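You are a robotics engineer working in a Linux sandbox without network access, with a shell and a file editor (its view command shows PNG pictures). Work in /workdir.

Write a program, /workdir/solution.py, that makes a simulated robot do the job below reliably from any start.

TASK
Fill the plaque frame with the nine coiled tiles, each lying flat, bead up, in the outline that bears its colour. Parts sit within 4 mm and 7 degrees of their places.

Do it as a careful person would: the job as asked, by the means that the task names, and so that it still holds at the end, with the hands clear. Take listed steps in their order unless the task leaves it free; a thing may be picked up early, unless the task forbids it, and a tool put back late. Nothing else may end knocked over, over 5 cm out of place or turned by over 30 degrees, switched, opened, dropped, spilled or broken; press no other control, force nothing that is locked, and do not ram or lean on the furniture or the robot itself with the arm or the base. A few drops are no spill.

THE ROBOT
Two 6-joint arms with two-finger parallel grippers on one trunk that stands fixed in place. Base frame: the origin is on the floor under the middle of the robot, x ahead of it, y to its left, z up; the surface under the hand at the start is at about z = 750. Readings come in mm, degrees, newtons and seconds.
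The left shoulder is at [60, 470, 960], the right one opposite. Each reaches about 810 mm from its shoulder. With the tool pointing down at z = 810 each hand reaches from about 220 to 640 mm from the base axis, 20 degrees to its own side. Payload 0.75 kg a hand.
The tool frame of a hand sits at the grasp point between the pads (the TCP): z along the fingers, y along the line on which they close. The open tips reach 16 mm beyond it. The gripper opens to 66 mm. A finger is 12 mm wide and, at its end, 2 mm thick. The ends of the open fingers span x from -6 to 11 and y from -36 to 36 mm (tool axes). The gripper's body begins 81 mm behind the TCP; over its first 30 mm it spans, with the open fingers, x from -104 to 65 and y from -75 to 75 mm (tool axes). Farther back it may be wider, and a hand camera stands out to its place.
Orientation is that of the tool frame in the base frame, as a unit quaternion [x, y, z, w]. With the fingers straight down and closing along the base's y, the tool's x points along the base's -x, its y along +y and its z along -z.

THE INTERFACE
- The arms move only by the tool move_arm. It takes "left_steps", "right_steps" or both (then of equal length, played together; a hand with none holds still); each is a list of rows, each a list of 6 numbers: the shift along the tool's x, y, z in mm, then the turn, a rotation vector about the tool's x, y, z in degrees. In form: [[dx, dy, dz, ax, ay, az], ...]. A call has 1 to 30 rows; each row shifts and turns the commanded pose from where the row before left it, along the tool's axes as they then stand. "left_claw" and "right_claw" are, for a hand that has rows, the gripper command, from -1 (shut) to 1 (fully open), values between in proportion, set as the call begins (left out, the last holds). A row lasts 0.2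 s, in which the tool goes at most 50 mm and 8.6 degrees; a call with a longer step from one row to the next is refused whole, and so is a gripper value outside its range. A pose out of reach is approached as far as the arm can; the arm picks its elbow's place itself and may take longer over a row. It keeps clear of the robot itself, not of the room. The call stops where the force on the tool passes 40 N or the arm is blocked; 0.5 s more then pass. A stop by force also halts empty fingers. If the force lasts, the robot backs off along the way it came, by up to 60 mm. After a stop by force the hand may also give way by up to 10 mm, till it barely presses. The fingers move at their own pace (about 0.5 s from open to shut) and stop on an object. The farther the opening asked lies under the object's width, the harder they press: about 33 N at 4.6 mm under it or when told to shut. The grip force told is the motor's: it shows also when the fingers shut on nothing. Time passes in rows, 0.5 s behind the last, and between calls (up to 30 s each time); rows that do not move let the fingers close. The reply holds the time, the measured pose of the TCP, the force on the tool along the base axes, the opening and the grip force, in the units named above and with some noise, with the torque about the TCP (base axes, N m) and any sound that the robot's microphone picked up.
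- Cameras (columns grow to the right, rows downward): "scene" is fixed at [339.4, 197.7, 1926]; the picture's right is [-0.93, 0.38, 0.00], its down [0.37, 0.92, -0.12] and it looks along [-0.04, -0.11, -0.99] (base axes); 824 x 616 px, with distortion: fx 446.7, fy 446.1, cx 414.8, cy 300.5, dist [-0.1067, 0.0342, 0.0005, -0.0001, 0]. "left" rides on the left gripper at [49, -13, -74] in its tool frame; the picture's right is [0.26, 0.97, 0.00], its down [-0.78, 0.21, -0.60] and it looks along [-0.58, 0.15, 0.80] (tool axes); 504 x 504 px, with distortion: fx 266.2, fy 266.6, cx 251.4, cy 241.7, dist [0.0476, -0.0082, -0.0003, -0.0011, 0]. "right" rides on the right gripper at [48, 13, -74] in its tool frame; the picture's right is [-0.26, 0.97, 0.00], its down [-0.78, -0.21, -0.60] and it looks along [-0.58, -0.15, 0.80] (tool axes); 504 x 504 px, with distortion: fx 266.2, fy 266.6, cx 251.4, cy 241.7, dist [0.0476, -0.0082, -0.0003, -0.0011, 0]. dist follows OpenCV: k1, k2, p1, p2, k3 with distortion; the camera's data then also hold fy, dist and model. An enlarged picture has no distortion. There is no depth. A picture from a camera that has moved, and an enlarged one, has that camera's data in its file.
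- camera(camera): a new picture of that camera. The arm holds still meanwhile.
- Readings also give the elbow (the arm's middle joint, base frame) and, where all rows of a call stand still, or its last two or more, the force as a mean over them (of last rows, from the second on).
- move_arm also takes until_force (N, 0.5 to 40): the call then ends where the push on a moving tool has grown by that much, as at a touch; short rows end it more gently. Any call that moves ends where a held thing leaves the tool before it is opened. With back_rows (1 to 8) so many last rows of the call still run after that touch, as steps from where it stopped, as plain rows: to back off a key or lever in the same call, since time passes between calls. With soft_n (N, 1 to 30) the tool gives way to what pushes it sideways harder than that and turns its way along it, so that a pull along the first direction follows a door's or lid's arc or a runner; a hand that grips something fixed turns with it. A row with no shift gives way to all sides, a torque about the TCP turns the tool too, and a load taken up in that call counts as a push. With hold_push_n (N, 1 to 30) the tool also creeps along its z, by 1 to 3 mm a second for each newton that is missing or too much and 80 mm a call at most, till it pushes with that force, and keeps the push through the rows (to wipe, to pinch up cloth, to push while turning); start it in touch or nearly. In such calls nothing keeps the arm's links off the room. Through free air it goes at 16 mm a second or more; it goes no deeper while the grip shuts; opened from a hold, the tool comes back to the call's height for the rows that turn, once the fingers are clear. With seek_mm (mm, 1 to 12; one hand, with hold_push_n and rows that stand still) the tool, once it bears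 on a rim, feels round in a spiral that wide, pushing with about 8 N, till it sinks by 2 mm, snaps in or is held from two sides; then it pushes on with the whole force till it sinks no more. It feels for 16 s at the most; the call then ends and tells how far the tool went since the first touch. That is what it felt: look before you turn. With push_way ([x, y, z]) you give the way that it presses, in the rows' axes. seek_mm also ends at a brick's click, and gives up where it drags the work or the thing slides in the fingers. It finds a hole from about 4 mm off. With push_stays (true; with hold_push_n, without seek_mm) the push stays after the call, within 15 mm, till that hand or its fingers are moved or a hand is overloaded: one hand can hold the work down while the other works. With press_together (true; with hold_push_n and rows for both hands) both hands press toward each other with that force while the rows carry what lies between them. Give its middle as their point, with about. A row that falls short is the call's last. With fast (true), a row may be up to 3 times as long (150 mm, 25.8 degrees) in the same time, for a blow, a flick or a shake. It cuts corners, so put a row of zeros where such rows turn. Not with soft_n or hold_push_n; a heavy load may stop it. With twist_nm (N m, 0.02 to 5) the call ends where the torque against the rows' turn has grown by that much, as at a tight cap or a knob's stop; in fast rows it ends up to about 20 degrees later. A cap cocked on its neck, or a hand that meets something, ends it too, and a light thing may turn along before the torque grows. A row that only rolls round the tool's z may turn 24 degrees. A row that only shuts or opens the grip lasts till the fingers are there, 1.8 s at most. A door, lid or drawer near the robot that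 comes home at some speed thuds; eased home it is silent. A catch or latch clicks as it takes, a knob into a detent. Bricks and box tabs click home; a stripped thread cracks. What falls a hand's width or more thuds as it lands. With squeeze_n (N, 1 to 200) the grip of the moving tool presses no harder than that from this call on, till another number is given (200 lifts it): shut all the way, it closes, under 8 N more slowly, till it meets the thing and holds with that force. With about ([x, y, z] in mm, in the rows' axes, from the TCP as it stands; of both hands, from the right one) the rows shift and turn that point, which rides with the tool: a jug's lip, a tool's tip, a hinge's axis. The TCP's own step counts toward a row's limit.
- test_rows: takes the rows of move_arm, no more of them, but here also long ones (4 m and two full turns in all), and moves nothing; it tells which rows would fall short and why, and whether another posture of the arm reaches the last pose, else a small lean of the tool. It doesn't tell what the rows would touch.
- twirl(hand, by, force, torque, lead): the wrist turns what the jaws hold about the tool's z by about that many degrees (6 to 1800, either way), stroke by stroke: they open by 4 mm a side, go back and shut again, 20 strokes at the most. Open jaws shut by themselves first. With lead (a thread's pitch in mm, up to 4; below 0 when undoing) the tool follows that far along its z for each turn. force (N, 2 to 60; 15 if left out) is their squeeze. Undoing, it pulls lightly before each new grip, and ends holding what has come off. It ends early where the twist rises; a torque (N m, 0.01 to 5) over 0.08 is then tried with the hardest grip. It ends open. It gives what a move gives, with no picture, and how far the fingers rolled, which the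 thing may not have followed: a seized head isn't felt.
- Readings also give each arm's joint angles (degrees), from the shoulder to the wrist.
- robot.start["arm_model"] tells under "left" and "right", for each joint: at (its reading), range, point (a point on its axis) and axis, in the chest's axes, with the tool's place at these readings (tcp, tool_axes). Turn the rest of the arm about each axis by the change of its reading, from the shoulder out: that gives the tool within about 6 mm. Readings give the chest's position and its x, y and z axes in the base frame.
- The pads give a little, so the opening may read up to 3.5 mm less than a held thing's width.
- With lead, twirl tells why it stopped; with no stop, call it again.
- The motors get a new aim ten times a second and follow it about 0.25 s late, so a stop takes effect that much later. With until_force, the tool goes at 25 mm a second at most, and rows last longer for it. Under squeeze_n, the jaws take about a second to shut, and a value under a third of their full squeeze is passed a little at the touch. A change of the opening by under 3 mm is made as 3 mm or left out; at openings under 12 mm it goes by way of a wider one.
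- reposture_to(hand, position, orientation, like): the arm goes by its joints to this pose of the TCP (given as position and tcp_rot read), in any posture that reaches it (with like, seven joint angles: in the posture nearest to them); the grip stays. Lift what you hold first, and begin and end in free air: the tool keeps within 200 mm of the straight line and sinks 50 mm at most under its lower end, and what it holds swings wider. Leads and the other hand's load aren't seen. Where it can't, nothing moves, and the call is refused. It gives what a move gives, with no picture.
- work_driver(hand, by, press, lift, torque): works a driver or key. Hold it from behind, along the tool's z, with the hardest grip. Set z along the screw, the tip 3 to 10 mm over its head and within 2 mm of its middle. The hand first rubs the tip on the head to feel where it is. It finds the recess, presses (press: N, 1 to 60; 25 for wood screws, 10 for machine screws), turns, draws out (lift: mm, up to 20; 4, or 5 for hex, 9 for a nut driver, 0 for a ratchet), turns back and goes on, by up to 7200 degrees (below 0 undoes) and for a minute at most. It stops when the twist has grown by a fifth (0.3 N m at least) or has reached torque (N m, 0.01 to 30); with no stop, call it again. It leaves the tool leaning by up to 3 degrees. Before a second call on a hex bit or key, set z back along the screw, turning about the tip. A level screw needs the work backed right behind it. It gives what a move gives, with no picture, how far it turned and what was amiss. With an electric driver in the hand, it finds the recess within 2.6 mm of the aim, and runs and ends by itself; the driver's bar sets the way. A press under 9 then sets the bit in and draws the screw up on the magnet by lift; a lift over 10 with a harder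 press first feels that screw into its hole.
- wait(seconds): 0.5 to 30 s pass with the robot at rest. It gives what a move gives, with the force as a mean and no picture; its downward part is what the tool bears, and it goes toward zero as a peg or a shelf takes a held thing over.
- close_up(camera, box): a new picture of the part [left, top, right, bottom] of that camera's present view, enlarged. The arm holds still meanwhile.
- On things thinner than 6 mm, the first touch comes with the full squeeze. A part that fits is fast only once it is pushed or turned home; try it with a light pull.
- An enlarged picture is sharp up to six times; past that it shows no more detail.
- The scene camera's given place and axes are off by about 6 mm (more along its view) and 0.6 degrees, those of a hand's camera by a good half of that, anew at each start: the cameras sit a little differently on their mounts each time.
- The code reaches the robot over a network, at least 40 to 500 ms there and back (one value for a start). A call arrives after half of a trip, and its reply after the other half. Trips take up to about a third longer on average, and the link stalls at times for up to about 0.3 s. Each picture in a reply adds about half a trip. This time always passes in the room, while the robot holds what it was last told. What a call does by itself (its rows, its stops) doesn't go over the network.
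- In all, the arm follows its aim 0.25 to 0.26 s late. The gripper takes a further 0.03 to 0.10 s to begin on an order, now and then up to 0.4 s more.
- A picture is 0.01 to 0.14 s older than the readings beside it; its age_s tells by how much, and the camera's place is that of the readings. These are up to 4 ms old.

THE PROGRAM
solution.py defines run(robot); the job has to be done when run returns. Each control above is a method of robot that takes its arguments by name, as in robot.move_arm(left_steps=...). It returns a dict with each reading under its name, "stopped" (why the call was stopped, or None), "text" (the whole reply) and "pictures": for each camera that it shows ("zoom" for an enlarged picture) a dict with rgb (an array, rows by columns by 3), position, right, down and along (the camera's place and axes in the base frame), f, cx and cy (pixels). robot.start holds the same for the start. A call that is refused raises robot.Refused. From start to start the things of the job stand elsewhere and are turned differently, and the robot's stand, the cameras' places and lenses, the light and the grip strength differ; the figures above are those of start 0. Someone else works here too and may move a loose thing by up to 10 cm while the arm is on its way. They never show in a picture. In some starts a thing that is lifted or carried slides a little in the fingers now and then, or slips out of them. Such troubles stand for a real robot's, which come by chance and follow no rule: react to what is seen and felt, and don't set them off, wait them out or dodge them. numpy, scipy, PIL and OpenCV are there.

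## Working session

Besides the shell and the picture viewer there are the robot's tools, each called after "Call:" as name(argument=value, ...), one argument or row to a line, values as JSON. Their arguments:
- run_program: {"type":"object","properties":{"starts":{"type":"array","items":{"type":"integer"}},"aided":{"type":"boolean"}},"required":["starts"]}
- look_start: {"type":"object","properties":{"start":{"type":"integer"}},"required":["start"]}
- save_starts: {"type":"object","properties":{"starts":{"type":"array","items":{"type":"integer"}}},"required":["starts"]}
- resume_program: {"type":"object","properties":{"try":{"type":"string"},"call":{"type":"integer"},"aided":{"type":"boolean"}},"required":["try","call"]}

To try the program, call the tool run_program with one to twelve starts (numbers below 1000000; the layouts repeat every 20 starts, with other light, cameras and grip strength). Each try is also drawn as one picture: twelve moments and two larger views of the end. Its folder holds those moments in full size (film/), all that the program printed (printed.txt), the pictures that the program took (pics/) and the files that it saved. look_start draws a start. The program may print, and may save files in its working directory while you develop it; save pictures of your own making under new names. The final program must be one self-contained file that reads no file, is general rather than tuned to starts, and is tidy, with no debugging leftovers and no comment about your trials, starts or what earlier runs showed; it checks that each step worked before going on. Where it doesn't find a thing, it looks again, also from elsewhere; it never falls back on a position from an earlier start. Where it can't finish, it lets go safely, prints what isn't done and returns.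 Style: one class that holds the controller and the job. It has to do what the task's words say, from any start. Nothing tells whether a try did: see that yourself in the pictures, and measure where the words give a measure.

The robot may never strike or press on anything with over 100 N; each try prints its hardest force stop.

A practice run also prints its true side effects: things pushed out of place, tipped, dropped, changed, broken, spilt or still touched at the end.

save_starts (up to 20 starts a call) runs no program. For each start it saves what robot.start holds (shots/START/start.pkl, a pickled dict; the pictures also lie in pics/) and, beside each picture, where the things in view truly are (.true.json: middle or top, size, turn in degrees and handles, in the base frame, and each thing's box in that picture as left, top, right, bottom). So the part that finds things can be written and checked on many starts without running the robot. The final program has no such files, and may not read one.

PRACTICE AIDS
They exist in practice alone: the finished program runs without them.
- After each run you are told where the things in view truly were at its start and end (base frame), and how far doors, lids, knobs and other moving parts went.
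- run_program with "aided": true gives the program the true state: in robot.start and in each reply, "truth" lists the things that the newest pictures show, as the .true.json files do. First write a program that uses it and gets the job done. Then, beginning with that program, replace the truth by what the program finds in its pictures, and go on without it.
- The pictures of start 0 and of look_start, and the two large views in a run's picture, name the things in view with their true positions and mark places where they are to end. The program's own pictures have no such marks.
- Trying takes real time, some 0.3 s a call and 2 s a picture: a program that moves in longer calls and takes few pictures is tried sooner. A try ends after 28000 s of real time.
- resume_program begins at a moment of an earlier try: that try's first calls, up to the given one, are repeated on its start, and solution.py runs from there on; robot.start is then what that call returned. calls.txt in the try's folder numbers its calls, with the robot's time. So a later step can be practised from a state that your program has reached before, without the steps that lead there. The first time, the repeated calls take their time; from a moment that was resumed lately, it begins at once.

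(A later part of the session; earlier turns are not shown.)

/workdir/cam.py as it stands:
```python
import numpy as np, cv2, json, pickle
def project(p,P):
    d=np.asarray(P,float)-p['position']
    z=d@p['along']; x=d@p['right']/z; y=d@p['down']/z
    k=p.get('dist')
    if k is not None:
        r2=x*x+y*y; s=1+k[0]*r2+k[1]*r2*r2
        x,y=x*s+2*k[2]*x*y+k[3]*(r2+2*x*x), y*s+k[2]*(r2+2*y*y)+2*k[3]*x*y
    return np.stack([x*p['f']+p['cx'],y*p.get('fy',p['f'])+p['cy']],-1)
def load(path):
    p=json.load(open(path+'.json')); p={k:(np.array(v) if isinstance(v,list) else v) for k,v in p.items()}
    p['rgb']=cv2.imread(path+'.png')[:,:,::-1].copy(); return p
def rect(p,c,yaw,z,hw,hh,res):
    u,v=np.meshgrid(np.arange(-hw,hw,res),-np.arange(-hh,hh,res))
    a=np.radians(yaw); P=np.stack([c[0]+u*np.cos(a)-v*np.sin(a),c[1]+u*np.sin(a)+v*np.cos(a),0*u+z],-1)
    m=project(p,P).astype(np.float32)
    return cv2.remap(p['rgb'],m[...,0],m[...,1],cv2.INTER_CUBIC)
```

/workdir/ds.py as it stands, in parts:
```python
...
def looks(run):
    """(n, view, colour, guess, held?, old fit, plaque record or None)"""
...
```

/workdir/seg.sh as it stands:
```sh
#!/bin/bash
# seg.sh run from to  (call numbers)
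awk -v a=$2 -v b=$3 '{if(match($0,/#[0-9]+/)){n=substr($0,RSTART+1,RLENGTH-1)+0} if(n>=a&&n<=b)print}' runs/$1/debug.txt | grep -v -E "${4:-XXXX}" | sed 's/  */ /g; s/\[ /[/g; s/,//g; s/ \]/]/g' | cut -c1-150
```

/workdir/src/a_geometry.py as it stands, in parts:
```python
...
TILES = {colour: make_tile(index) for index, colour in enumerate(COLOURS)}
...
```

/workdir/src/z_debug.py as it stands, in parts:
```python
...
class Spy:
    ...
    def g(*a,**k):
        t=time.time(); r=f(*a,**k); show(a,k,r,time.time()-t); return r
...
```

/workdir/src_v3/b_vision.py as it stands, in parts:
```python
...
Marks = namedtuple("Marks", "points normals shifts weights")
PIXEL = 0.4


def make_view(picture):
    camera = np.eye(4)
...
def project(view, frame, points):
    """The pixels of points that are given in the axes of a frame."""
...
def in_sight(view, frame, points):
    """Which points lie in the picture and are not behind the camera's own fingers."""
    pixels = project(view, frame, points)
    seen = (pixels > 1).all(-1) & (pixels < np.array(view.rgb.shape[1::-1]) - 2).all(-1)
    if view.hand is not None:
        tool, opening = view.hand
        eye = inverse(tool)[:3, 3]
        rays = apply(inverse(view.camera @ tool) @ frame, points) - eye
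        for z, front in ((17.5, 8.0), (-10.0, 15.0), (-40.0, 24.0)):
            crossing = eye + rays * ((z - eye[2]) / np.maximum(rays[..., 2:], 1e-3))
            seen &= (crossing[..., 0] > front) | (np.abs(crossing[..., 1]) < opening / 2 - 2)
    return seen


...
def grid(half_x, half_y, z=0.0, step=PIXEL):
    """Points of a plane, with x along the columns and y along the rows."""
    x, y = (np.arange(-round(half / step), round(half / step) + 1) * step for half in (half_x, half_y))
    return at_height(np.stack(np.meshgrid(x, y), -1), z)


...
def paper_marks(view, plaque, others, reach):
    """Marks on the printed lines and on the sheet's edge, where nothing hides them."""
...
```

```bash
cd /workdir && cat ds.py | head -30; ls runs/022_start30/pics | sed -n 1,400p | grep -E "^(0)?(9[0-9]|10[0-9])" | head; ./seg.sh 022_start34 84 106 "search_plaque|learn|near|fit_tile green|LAID|seat" | cut -c1-120 | head -30; grep PLAN runs/022_start37/debug.txt | sed 's/  */ /g; s/,//g' | sed -n '9,18p'
```

```text
from lib import *
import cam,re
def looks(run):
    """(n, view, colour, guess, held?, old fit, plaque record or None)"""
    REC=pickle.load(open(f'runs/{run}/rec.pkl','rb'))
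    fs=sorted([f for f in glob.glob(f'runs/{run}/pics/*.png') if re.search('_(left|right)',f) and '/000_' not in f],key=lambda f:int(f.split('/')[-1].split('_')[0]))
    ns=sorted({r[1][0] for r in REC if r[0] in('tile','held','plaque') and r[1][3] is not None})
    assert len(ns)<=len(fs),(len(ns),len(fs))
    F=dict(zip(ns,fs))
    for r in REC:
        if r[0] in('tile','held','plaque') and r[1][3] is not None:
            n,camera,lens,hand=r[1]; yield n,View(cam.load(F[n][:-4])['rgb'].astype(np.float32),camera,lens,hand),r
090_left.json
090_left.png
095_left.json
095_left.png
1000_zoom.json
1000_zoom.png
1001_zoom.json
1001_zoom.png
1004_left.json
1004_left.png
 #85 held beige score 0.75 sup 57 bead [1.71 0.34 9.37] turned [-0.01 0. -0.01] 0.3
 #85 held beige score 0.77 sup 57 bead [1.54 0.12 9.78] turned [-1.33 0.11 -0.48] 8
 #85 plaque score 0.69 sup 11 [327.01 138.21 757.89 -0.02 0.02 -84.77] moved [0.07 -0.12 0.08 -0.01 -0.02 -0.01]
#85 SETBACK <run_path>.Setback: the plaque is not where it was
 #89 plaque score 0.80 sup 384 [325.25 136.03 758.09 -0.02 0.14 -84.35] moved [0. -0. 0.09 -0.02 0.14 -0.]
 steer 20 [1.96 0.76 -0.34 0.07 -0.19 0.07]
 steer 9 [-1.47 -0.24 -0.17 0.14 -0.16 0.17]
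 touch [-0.54 0.56 2.09 0.28 -0.19 0.07] [-1.3 0.9 18.4]
!! 95 move_arm stopped in row 4 (left hand): the force on the tool passed its limit at 40 N (the readings are from after
 #99 plaque score 0.80 sup 384 [325.25 136.04 758.1 -0.02 0.15 -84.35] moved [0. 0. 0.1 -0.02 0.15 0.]
 steer 20 [0.4 0.94 -0.96 -0.01 0.11 -0.16]
 steer 9 [-0.45 0.7 0.4 0.14 0.08 -0.08]
!! 104 move_arm stopped in row 4 (left hand): the force on the tool passed its limit at 40 N (the readings are from afte
 grip 38.0 37.6 [0.22 0.71 0.3 0. -0.01 -0.]
#265 PLAN beige left take [229 416 779 0 14 17] put [361 225 784 2 -15 -134] tilt 1
#305 PLAN beige left take [230 416 780 -1 15 17] put [361 225 784 2 -15 -134] tilt 1
#348 PLAN beige left take [229 426 777 0 14 13] put [361 225 784 2 -15 -134] tilt 1
#389 PLAN beige left take [229 426 778 0 15 13] put [361 225 784 2 -15 -134] tilt 1
#422 PLAN beige left take [226 425 776 1 15 13] put [361 225 784 2 -15 -134] tilt 0
#453 PLAN pink left take [364 472 781 0 1 95] put [358 101 785 0 0 -42] tilt 1
#460 PLAN pink left take [371 496 780 -2 1 89] put [358 101 785 0 0 -42] tilt 2
#489 PLAN brown left take [229 487 784 2 13 -12] put [276 230 784 15 -1 -45] tilt 2
#497 PLAN brown left take [227 513 779 1 14 -16] put [257 -33 782 -29 5 149] relay tilt 15
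#518 PLAN brown left take [258 -37 785 2 0 118] put [275 233 785 0 0 -76] tilt 2
```

```bash
cd /workdir && cat > t43.py <<'E'
from ds import *
import sys
ims=[]
for run,N in (('022_start30',99),('022_start37',80),('022_start34',85)):
    for n,view,r in looks(run):
        if n==N and r[0]=='plaque':
            P=r[6][0]; cov=[(TILES[c],l) for c,l in r[4]]; laid=[(TILES[c],l) for c,l in r[2]]
            im=view.rgb.astype(np.uint8)[:,:,::-1].copy()
            m=paper_marks(view,P,cov+[(t,P@l) for t,l in laid],1.2)
            for p,w,s in zip(project(view,P,m.points),m.weights,m.shifts): cv2.circle(im,tuple(np.rint(p).astype(int).tolist()),2,(0,255,0) if w>0 and abs(s)<.4 else (0,0,255),-1)
            ims.append(im); break
        if n>N: break
cv2.imwrite('v1.png',np.hstack(ims))
E
python3 t43.py
```

```text
(no output)
```

View /workdir/v1.png

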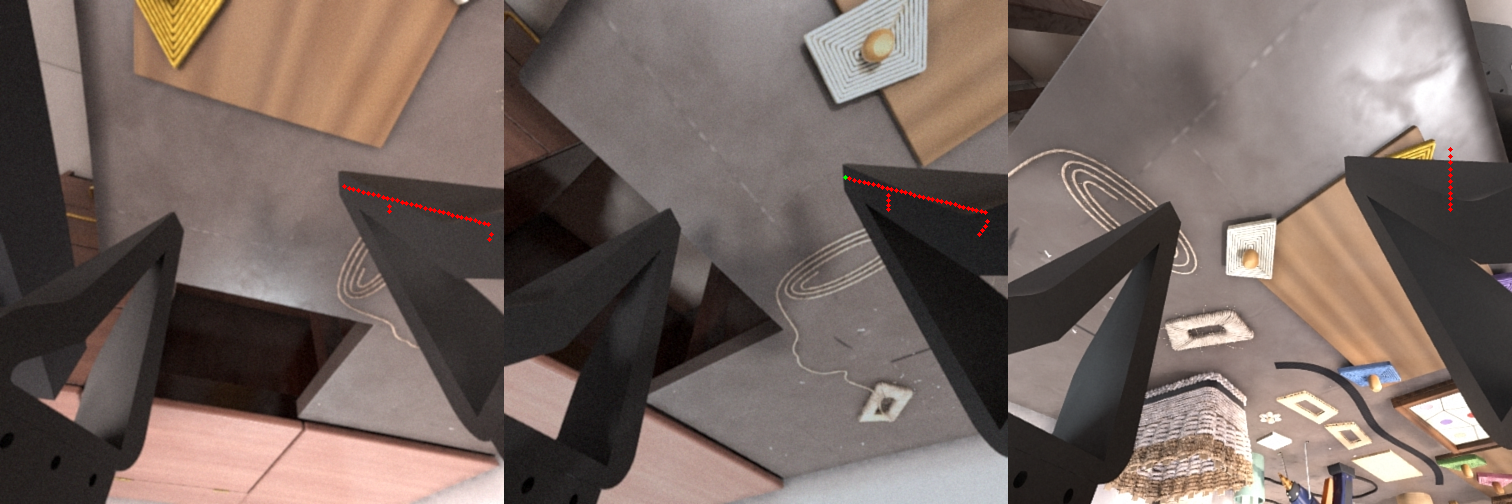

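```bash
cd /workdir && python3 - <<'E'
s=open('ds.py').read()
s=s.replace("    F=dict(zip(ns,fs))","    F=dict(zip(ns,fs[4*open(f'runs/{run}/debug.txt').read().count('  tips'):]))")
open('ds.py','w').write(s)
E
python3 t43.py
```

```text
(no output)
```

View /workdir/v1.png

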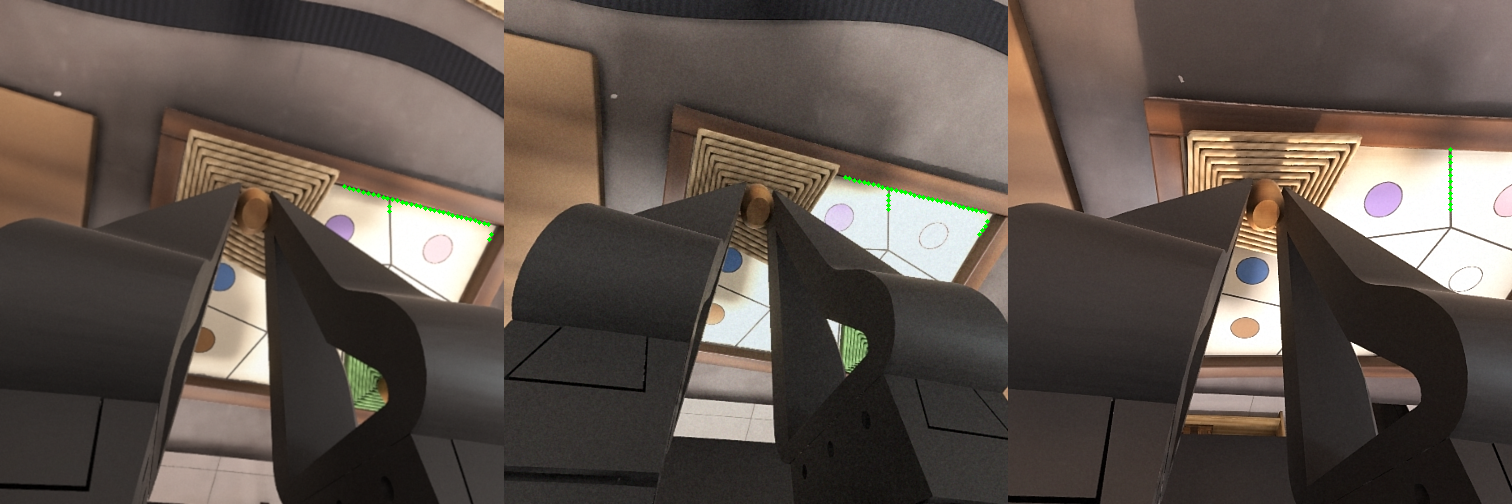

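```bash
cd /workdir && python3 - <<'E'
def sub(f,a,b):
    s=open(f).read(); assert s.count(a)==1,(f,a,s.count(a)); open(f,'w').write(s.replace(a,b))
v='src/b_vision.py'
sub(v,'''        for z, front in ((17.5, 8.0), (-10.0, 15.0), (-40.0, 24.0)):
            crossing = eye + rays * ((z - eye[2]) / np.maximum(rays[..., 2:], 1e-3))
            seen &= (crossing[..., 0] > front) | (np.abs(crossing[..., 1]) < opening / 2 - 2)
''','''        for z, front, thickness in FINGER:
            crossing = eye + rays * ((z - eye[2]) / np.maximum(rays[..., 2:], 1e-3))
            outward = np.abs(crossing[..., 1]) - opening / 2
            seen &= (crossing[..., 0] > front) | (outward < -2) | (outward > thickness)
''')
sub(v,"PIXEL = 0.4\n","PIXEL = 0.4\n# Sections of a finger and its slide, as z, the x of their front, and their thickness.\nFINGER = ((17.5, 8, 5), (9, 10, 9), (0, 12.5, 13), (-10, 15, 18), (-20, 17, 23), (-30, 19, 28), (-40, 21, 200))\n")
E
cat > t44.py <<'E'
from ds import *
ims=[]
for run,N in (('022_start30',99),('022_start37',75),('022_start27',300)):
    for n,view,r in looks(run):
        if n>=N and (run!='022_start27' or r[0]=='plaque'):
            im=view.rgb.astype(np.uint8)[:,:,::-1].copy(); g=grid(1.1,1.1,1.0,0.004)*300
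            s=in_sight(view,view.camera,g); e=cv2.morphologyEx(s.astype(np.uint8),cv2.MORPH_GRADIENT,np.ones((2,2)))>0
            for p in project(view,view.camera,g[e]): cv2.circle(im,tuple(np.rint(p).astype(int).tolist()),0,(0,255,255),-1)
            ims.append(im); break
cv2.imwrite('v1.png',np.hstack(ims))
E
python3 t44.py
```

```text
(no output)
```

View /workdir/v1.png

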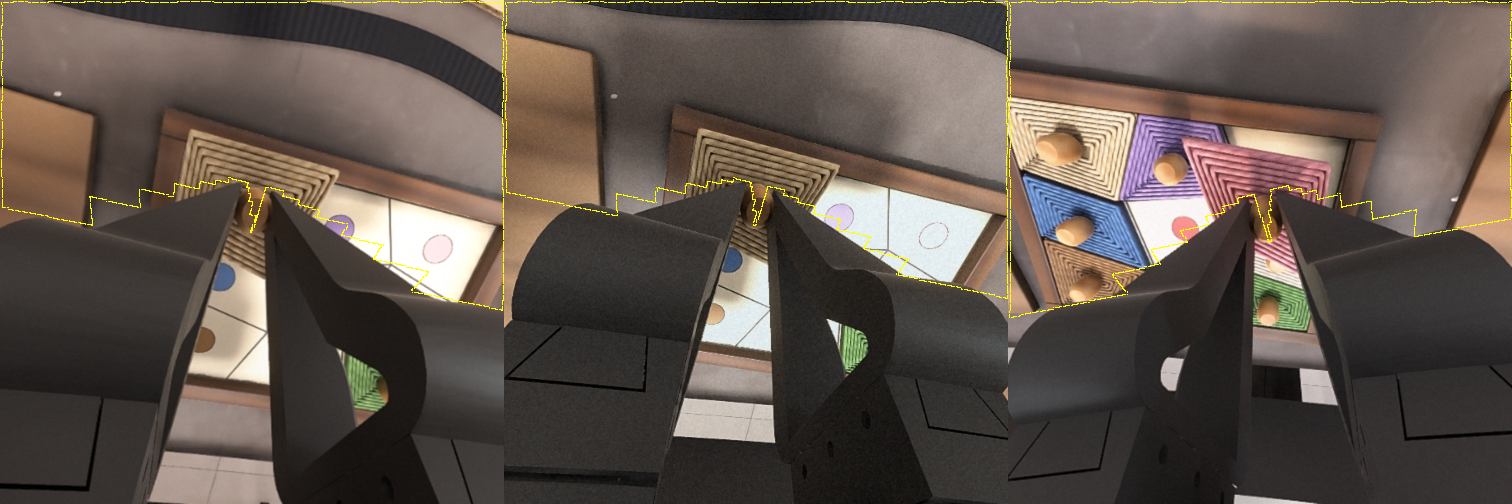

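```bash
cd /workdir && python3 - <<'E'
def sub(f,a,b):
    s=open(f).read(); assert s.count(a)==1,(f,a,s.count(a)); open(f,'w').write(s.replace(a,b))
v='src/b_vision.py'
sub(v,"for z, front, thickness in FINGER:","for z, back, front, thickness in FINGER:")
sub(v,"(crossing[..., 0] > front) | (outward < -2) | (outward > thickness)","(crossing[..., 0] < back) | (crossing[..., 0] > front) | (outward < -1) | (outward > thickness)")
sub(v,"# Sections of a finger and its slide, as z, the x of their front, and their thickness.\nFINGER = ((17.5, 8, 5), (9, 10, 9), (0, 12.5, 13), (-10, 15, 18), (-20, 17, 23), (-30, 19, 28), (-40, 21, 200))\n",
"# Sections of a finger and of its slide, as z, the x of their back and of their front, and their thickness.\nFINGER = ((17.5, -5, 8, 5), (9, -6, 10, 9), (0, -7, 12.5, 13), (-10, -9, 15, 18), (-20, -10, 17, 23),\n          (-30, -11, 19, 28), (-40, -12, 21, 200))\n")
E
python3 t44.py
```

```text
(no output)
```

View /workdir/v1.png

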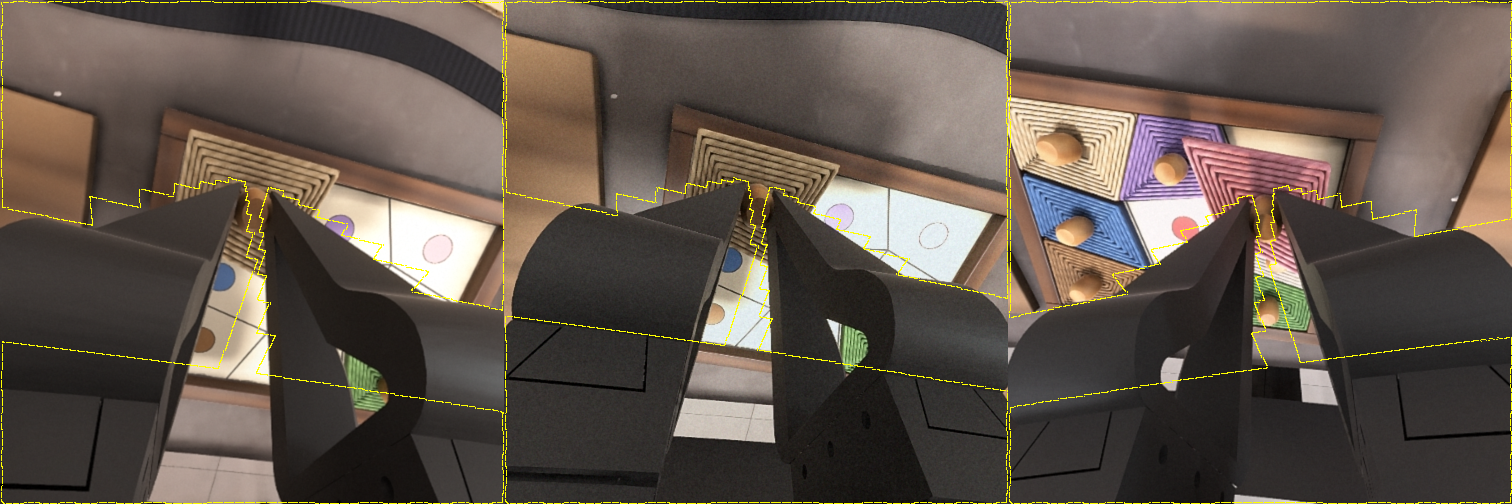

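```bash
cd /workdir && wc -l src/*.py && cat src/a_geometry.py && cat build.sh
```

```text
  171 src/a_geometry.py
  490 src/b_vision.py
  198 src/c_arm.py
  635 src/d_job.py
   81 src/z_debug.py
 1575 total
"""Fills the plaque frame with the nine coiled tiles.

Lengths are in mm, angles in degrees, and poses are 4 x 4 matrices.
"""
from collections import namedtuple
from contextlib import suppress
from functools import lru_cache
from types import SimpleNamespace

import cv2
import numpy as np
from numpy.linalg import inv as inverse
from scipy.optimize import minimize
from scipy.spatial import ConvexHull
from scipy.spatial.transform import Rotation

# The plaque, in its own axes: the origin is in the middle of its floor.
MESH = np.array([[(-92.8, 68.8), (-19.8, 68.8), (21.9, 68.8), (92.8, 68.8)],
                 [(-92.8, 29.8), (-37.8, 16.7), (39.0, 30.7), (92.8, 13.7)],
                 [(-92.8, -11.9), (-23.8, -30.1), (24.0, -16.0), (92.8, -33.1)],
                 [(-92.8, -68.8), (-41.7, -68.8), (39.9, -68.8), (92.8, -68.8)]])
COLOURS = ("beige", "purple", "pink", "blue", "red", "white", "brown", "yellow", "green")
PAPER = np.array([92.1, 68.1])        # half sizes of the printed sheet,
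WALLS = np.array([93.5, 69.5])        # of the opening
OUTSIDE = np.array([105.5, 81.5])     # and of the whole frame
RIM = 8.0
CLEARANCE = 2.6                       # the gap that a tile is given on its way in, where there is room
TABLE_Z, FLOOR_Z, BOARD_Z = 750.0, 758.0, 758.0

# A tile, in its own axes: the origin is on its underside, under the bead.
INSET = 0.55                          # by so much it is smaller than its outline
THICKNESS, HEIGHT, BEAD_WIDTH = 8.0, 25.0, 14.0
BEAD = np.array([0, 0, (THICKNESS + HEIGHT) / 2])
CORD_Z, CORD_PITCH, CORD_FIRST = 7.0, 2.5, 1.25

Tile = namedtuple("Tile", "colour home corners normals offsets")


# ---------------------------------------------------------------- geometry

def pose(position=(0, 0, 0), turn=(0, 0, 0)):
    """The pose with this position and this rotation vector."""
    result = np.eye(4)
    result[:3, :3] = cv2.Rodrigues(np.radians(np.asarray(turn, float)))[0]
    result[:3, 3] = position
    return result


def flat_pose(x, y, z, yaw):
    return pose((x, y, z), (0, 0, yaw))


def apply(matrix, points):
    return np.asarray(points, float) @ matrix[:3, :3].T + matrix[:3, 3]


def turn_of(matrix):
    return np.degrees(Rotation.from_matrix(matrix[:3, :3]).as_rotvec())


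def yaw_of(matrix):
    return np.degrees(np.arctan2(matrix[1, 0] - matrix[0, 1], matrix[0, 0] + matrix[1, 1]))


def tilt_of(matrix):
    return np.degrees(np.arccos(np.clip(matrix[2, 2], -1, 1)))


def difference(goal, now):
    """The shift and the turn from one pose to another, in the axes that both are given in."""
    return np.r_[goal[:3, 3] - now[:3, 3], turn_of(goal @ inverse(now))]


def moved(matrix, change):
    """A pose after a shift and a turn about its own origin, both in the axes that it is given in."""
    result = pose(turn=change[3:]) @ matrix
    result[:3, 3] = matrix[:3, 3] + change[:3]
    return result


def raised(matrix, height):
    return pose((0, 0, height)) @ matrix


def distance(first, second):
    """How far apart two poses lie, seen from above."""
    return np.linalg.norm(first[:2, 3] - second[:2, 3])


def levelled(matrix, z):
    return flat_pose(*matrix[:2, 3], z, yaw_of(matrix))


def at_height(points, z):
    return np.concatenate([points, np.full(points.shape[:-1] + (1,), z)], -1)


def unit(vectors):
    return vectors / np.linalg.norm(vectors, axis=-1, keepdims=True)


def make_tile(index):
    """The tile that belongs in one outline of the plaque."""
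    row, column = divmod(index, 3)
    cell = MESH[[row + 1, row + 1, row, row], [column, column + 1, column + 1, column]]
    following = np.roll(cell, -1, 0)
    areas = cell[:, 0] * following[:, 1] - cell[:, 1] * following[:, 0]
    home = areas @ (cell + following) / (3 * areas.sum())
    normals = unit(following - cell) @ np.array([[0, 1], [-1, 0]])
    offsets = (normals * (cell - home)).sum(1) + INSET
    corners = np.array([np.linalg.solve(normals[[i - 1, i]], offsets[[i - 1, i]]) for i in range(4)])
    return Tile(COLOURS[index], home, corners, normals, offsets)


TILES = {colour: make_tile(index) for index, colour in enumerate(COLOURS)}


def insets(tile, points):
    """How far points in a tile's plane lie inside each of its four edges."""
    return points[..., :2] @ tile.normals.T - tile.offsets


def outline(tile, place):
    return apply(place, at_height(tile.corners, 0.0))


def gap(tile, place, other, other_place):
    """The width of the gap between two tiles; it is below zero where they overlap."""
    relative = inverse(place) @ other_place
    return max((-insets(tile, outline(other, relative))).min(0).max(),
               (-insets(other, outline(tile, inverse(relative)))).min(0).max())


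def walls_at(tile):
    """Toward which side, along x and y, a tile's outline borders on a wall."""
    return np.sign(tile.home) * (np.abs(tile.home) > 20)


def home_of(tile):
    return flat_pose(*tile.home, 0, 0)


def off_plaque(plaque, points, margin):
    """Which points lie beside the plaque by more than a margin."""
    return (np.abs(apply(inverse(plaque), points)[..., :2]) > OUTSIDE + margin).any(-1)


def lies_flat(place):
    """Whether a tile at a pose in the plaque rests on its floor."""
    return tilt_of(place) < 3.8 and place[2, 3] < 3.5


def wall_gaps(tile, place):
    return WALLS - np.abs(outline(tile, place)[:, :2]).max(0)


def gaps_around(tile, place, laid):
    """The gaps between a tile at a pose in the plaque and the walls and the tiles laid."""
    return np.array([*wall_gaps(tile, place), *(gap(tile, place, TILES[name], other) for name, other in laid.items())])


def roomiest_entry(tile, laid):
    """The pose near a tile's outline at which it goes in with most room beside the walls and the tiles laid."""
    def crowding(change):
        gaps = gaps_around(tile, home_of(tile) @ flat_pose(*change[:2], 0, change[2]), laid)
        return 0.5 * np.logaddexp.reduce(-2 * np.r_[gaps, CLEARANCE]) + (0.1, 0.1, 0.2) @ change ** 2

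    change = minimize(crowding, np.zeros(3), method="Nelder-Mead",
                      options={"initial_simplex": 0.6 * np.eye(4, 3), "xatol": 0.03, "fatol": 0.01}).x
    return home_of(tile) @ flat_pose(*change[:2], 0, change[2])

#!/bin/bash
cd /workdir
if [ "$1" = final ]; then cat src/[a-y]_*.py > solution.py; else cat src/*.py $1 > solution.py; fi
python3 -m py_compile solution.py && wc -l solution.py
```

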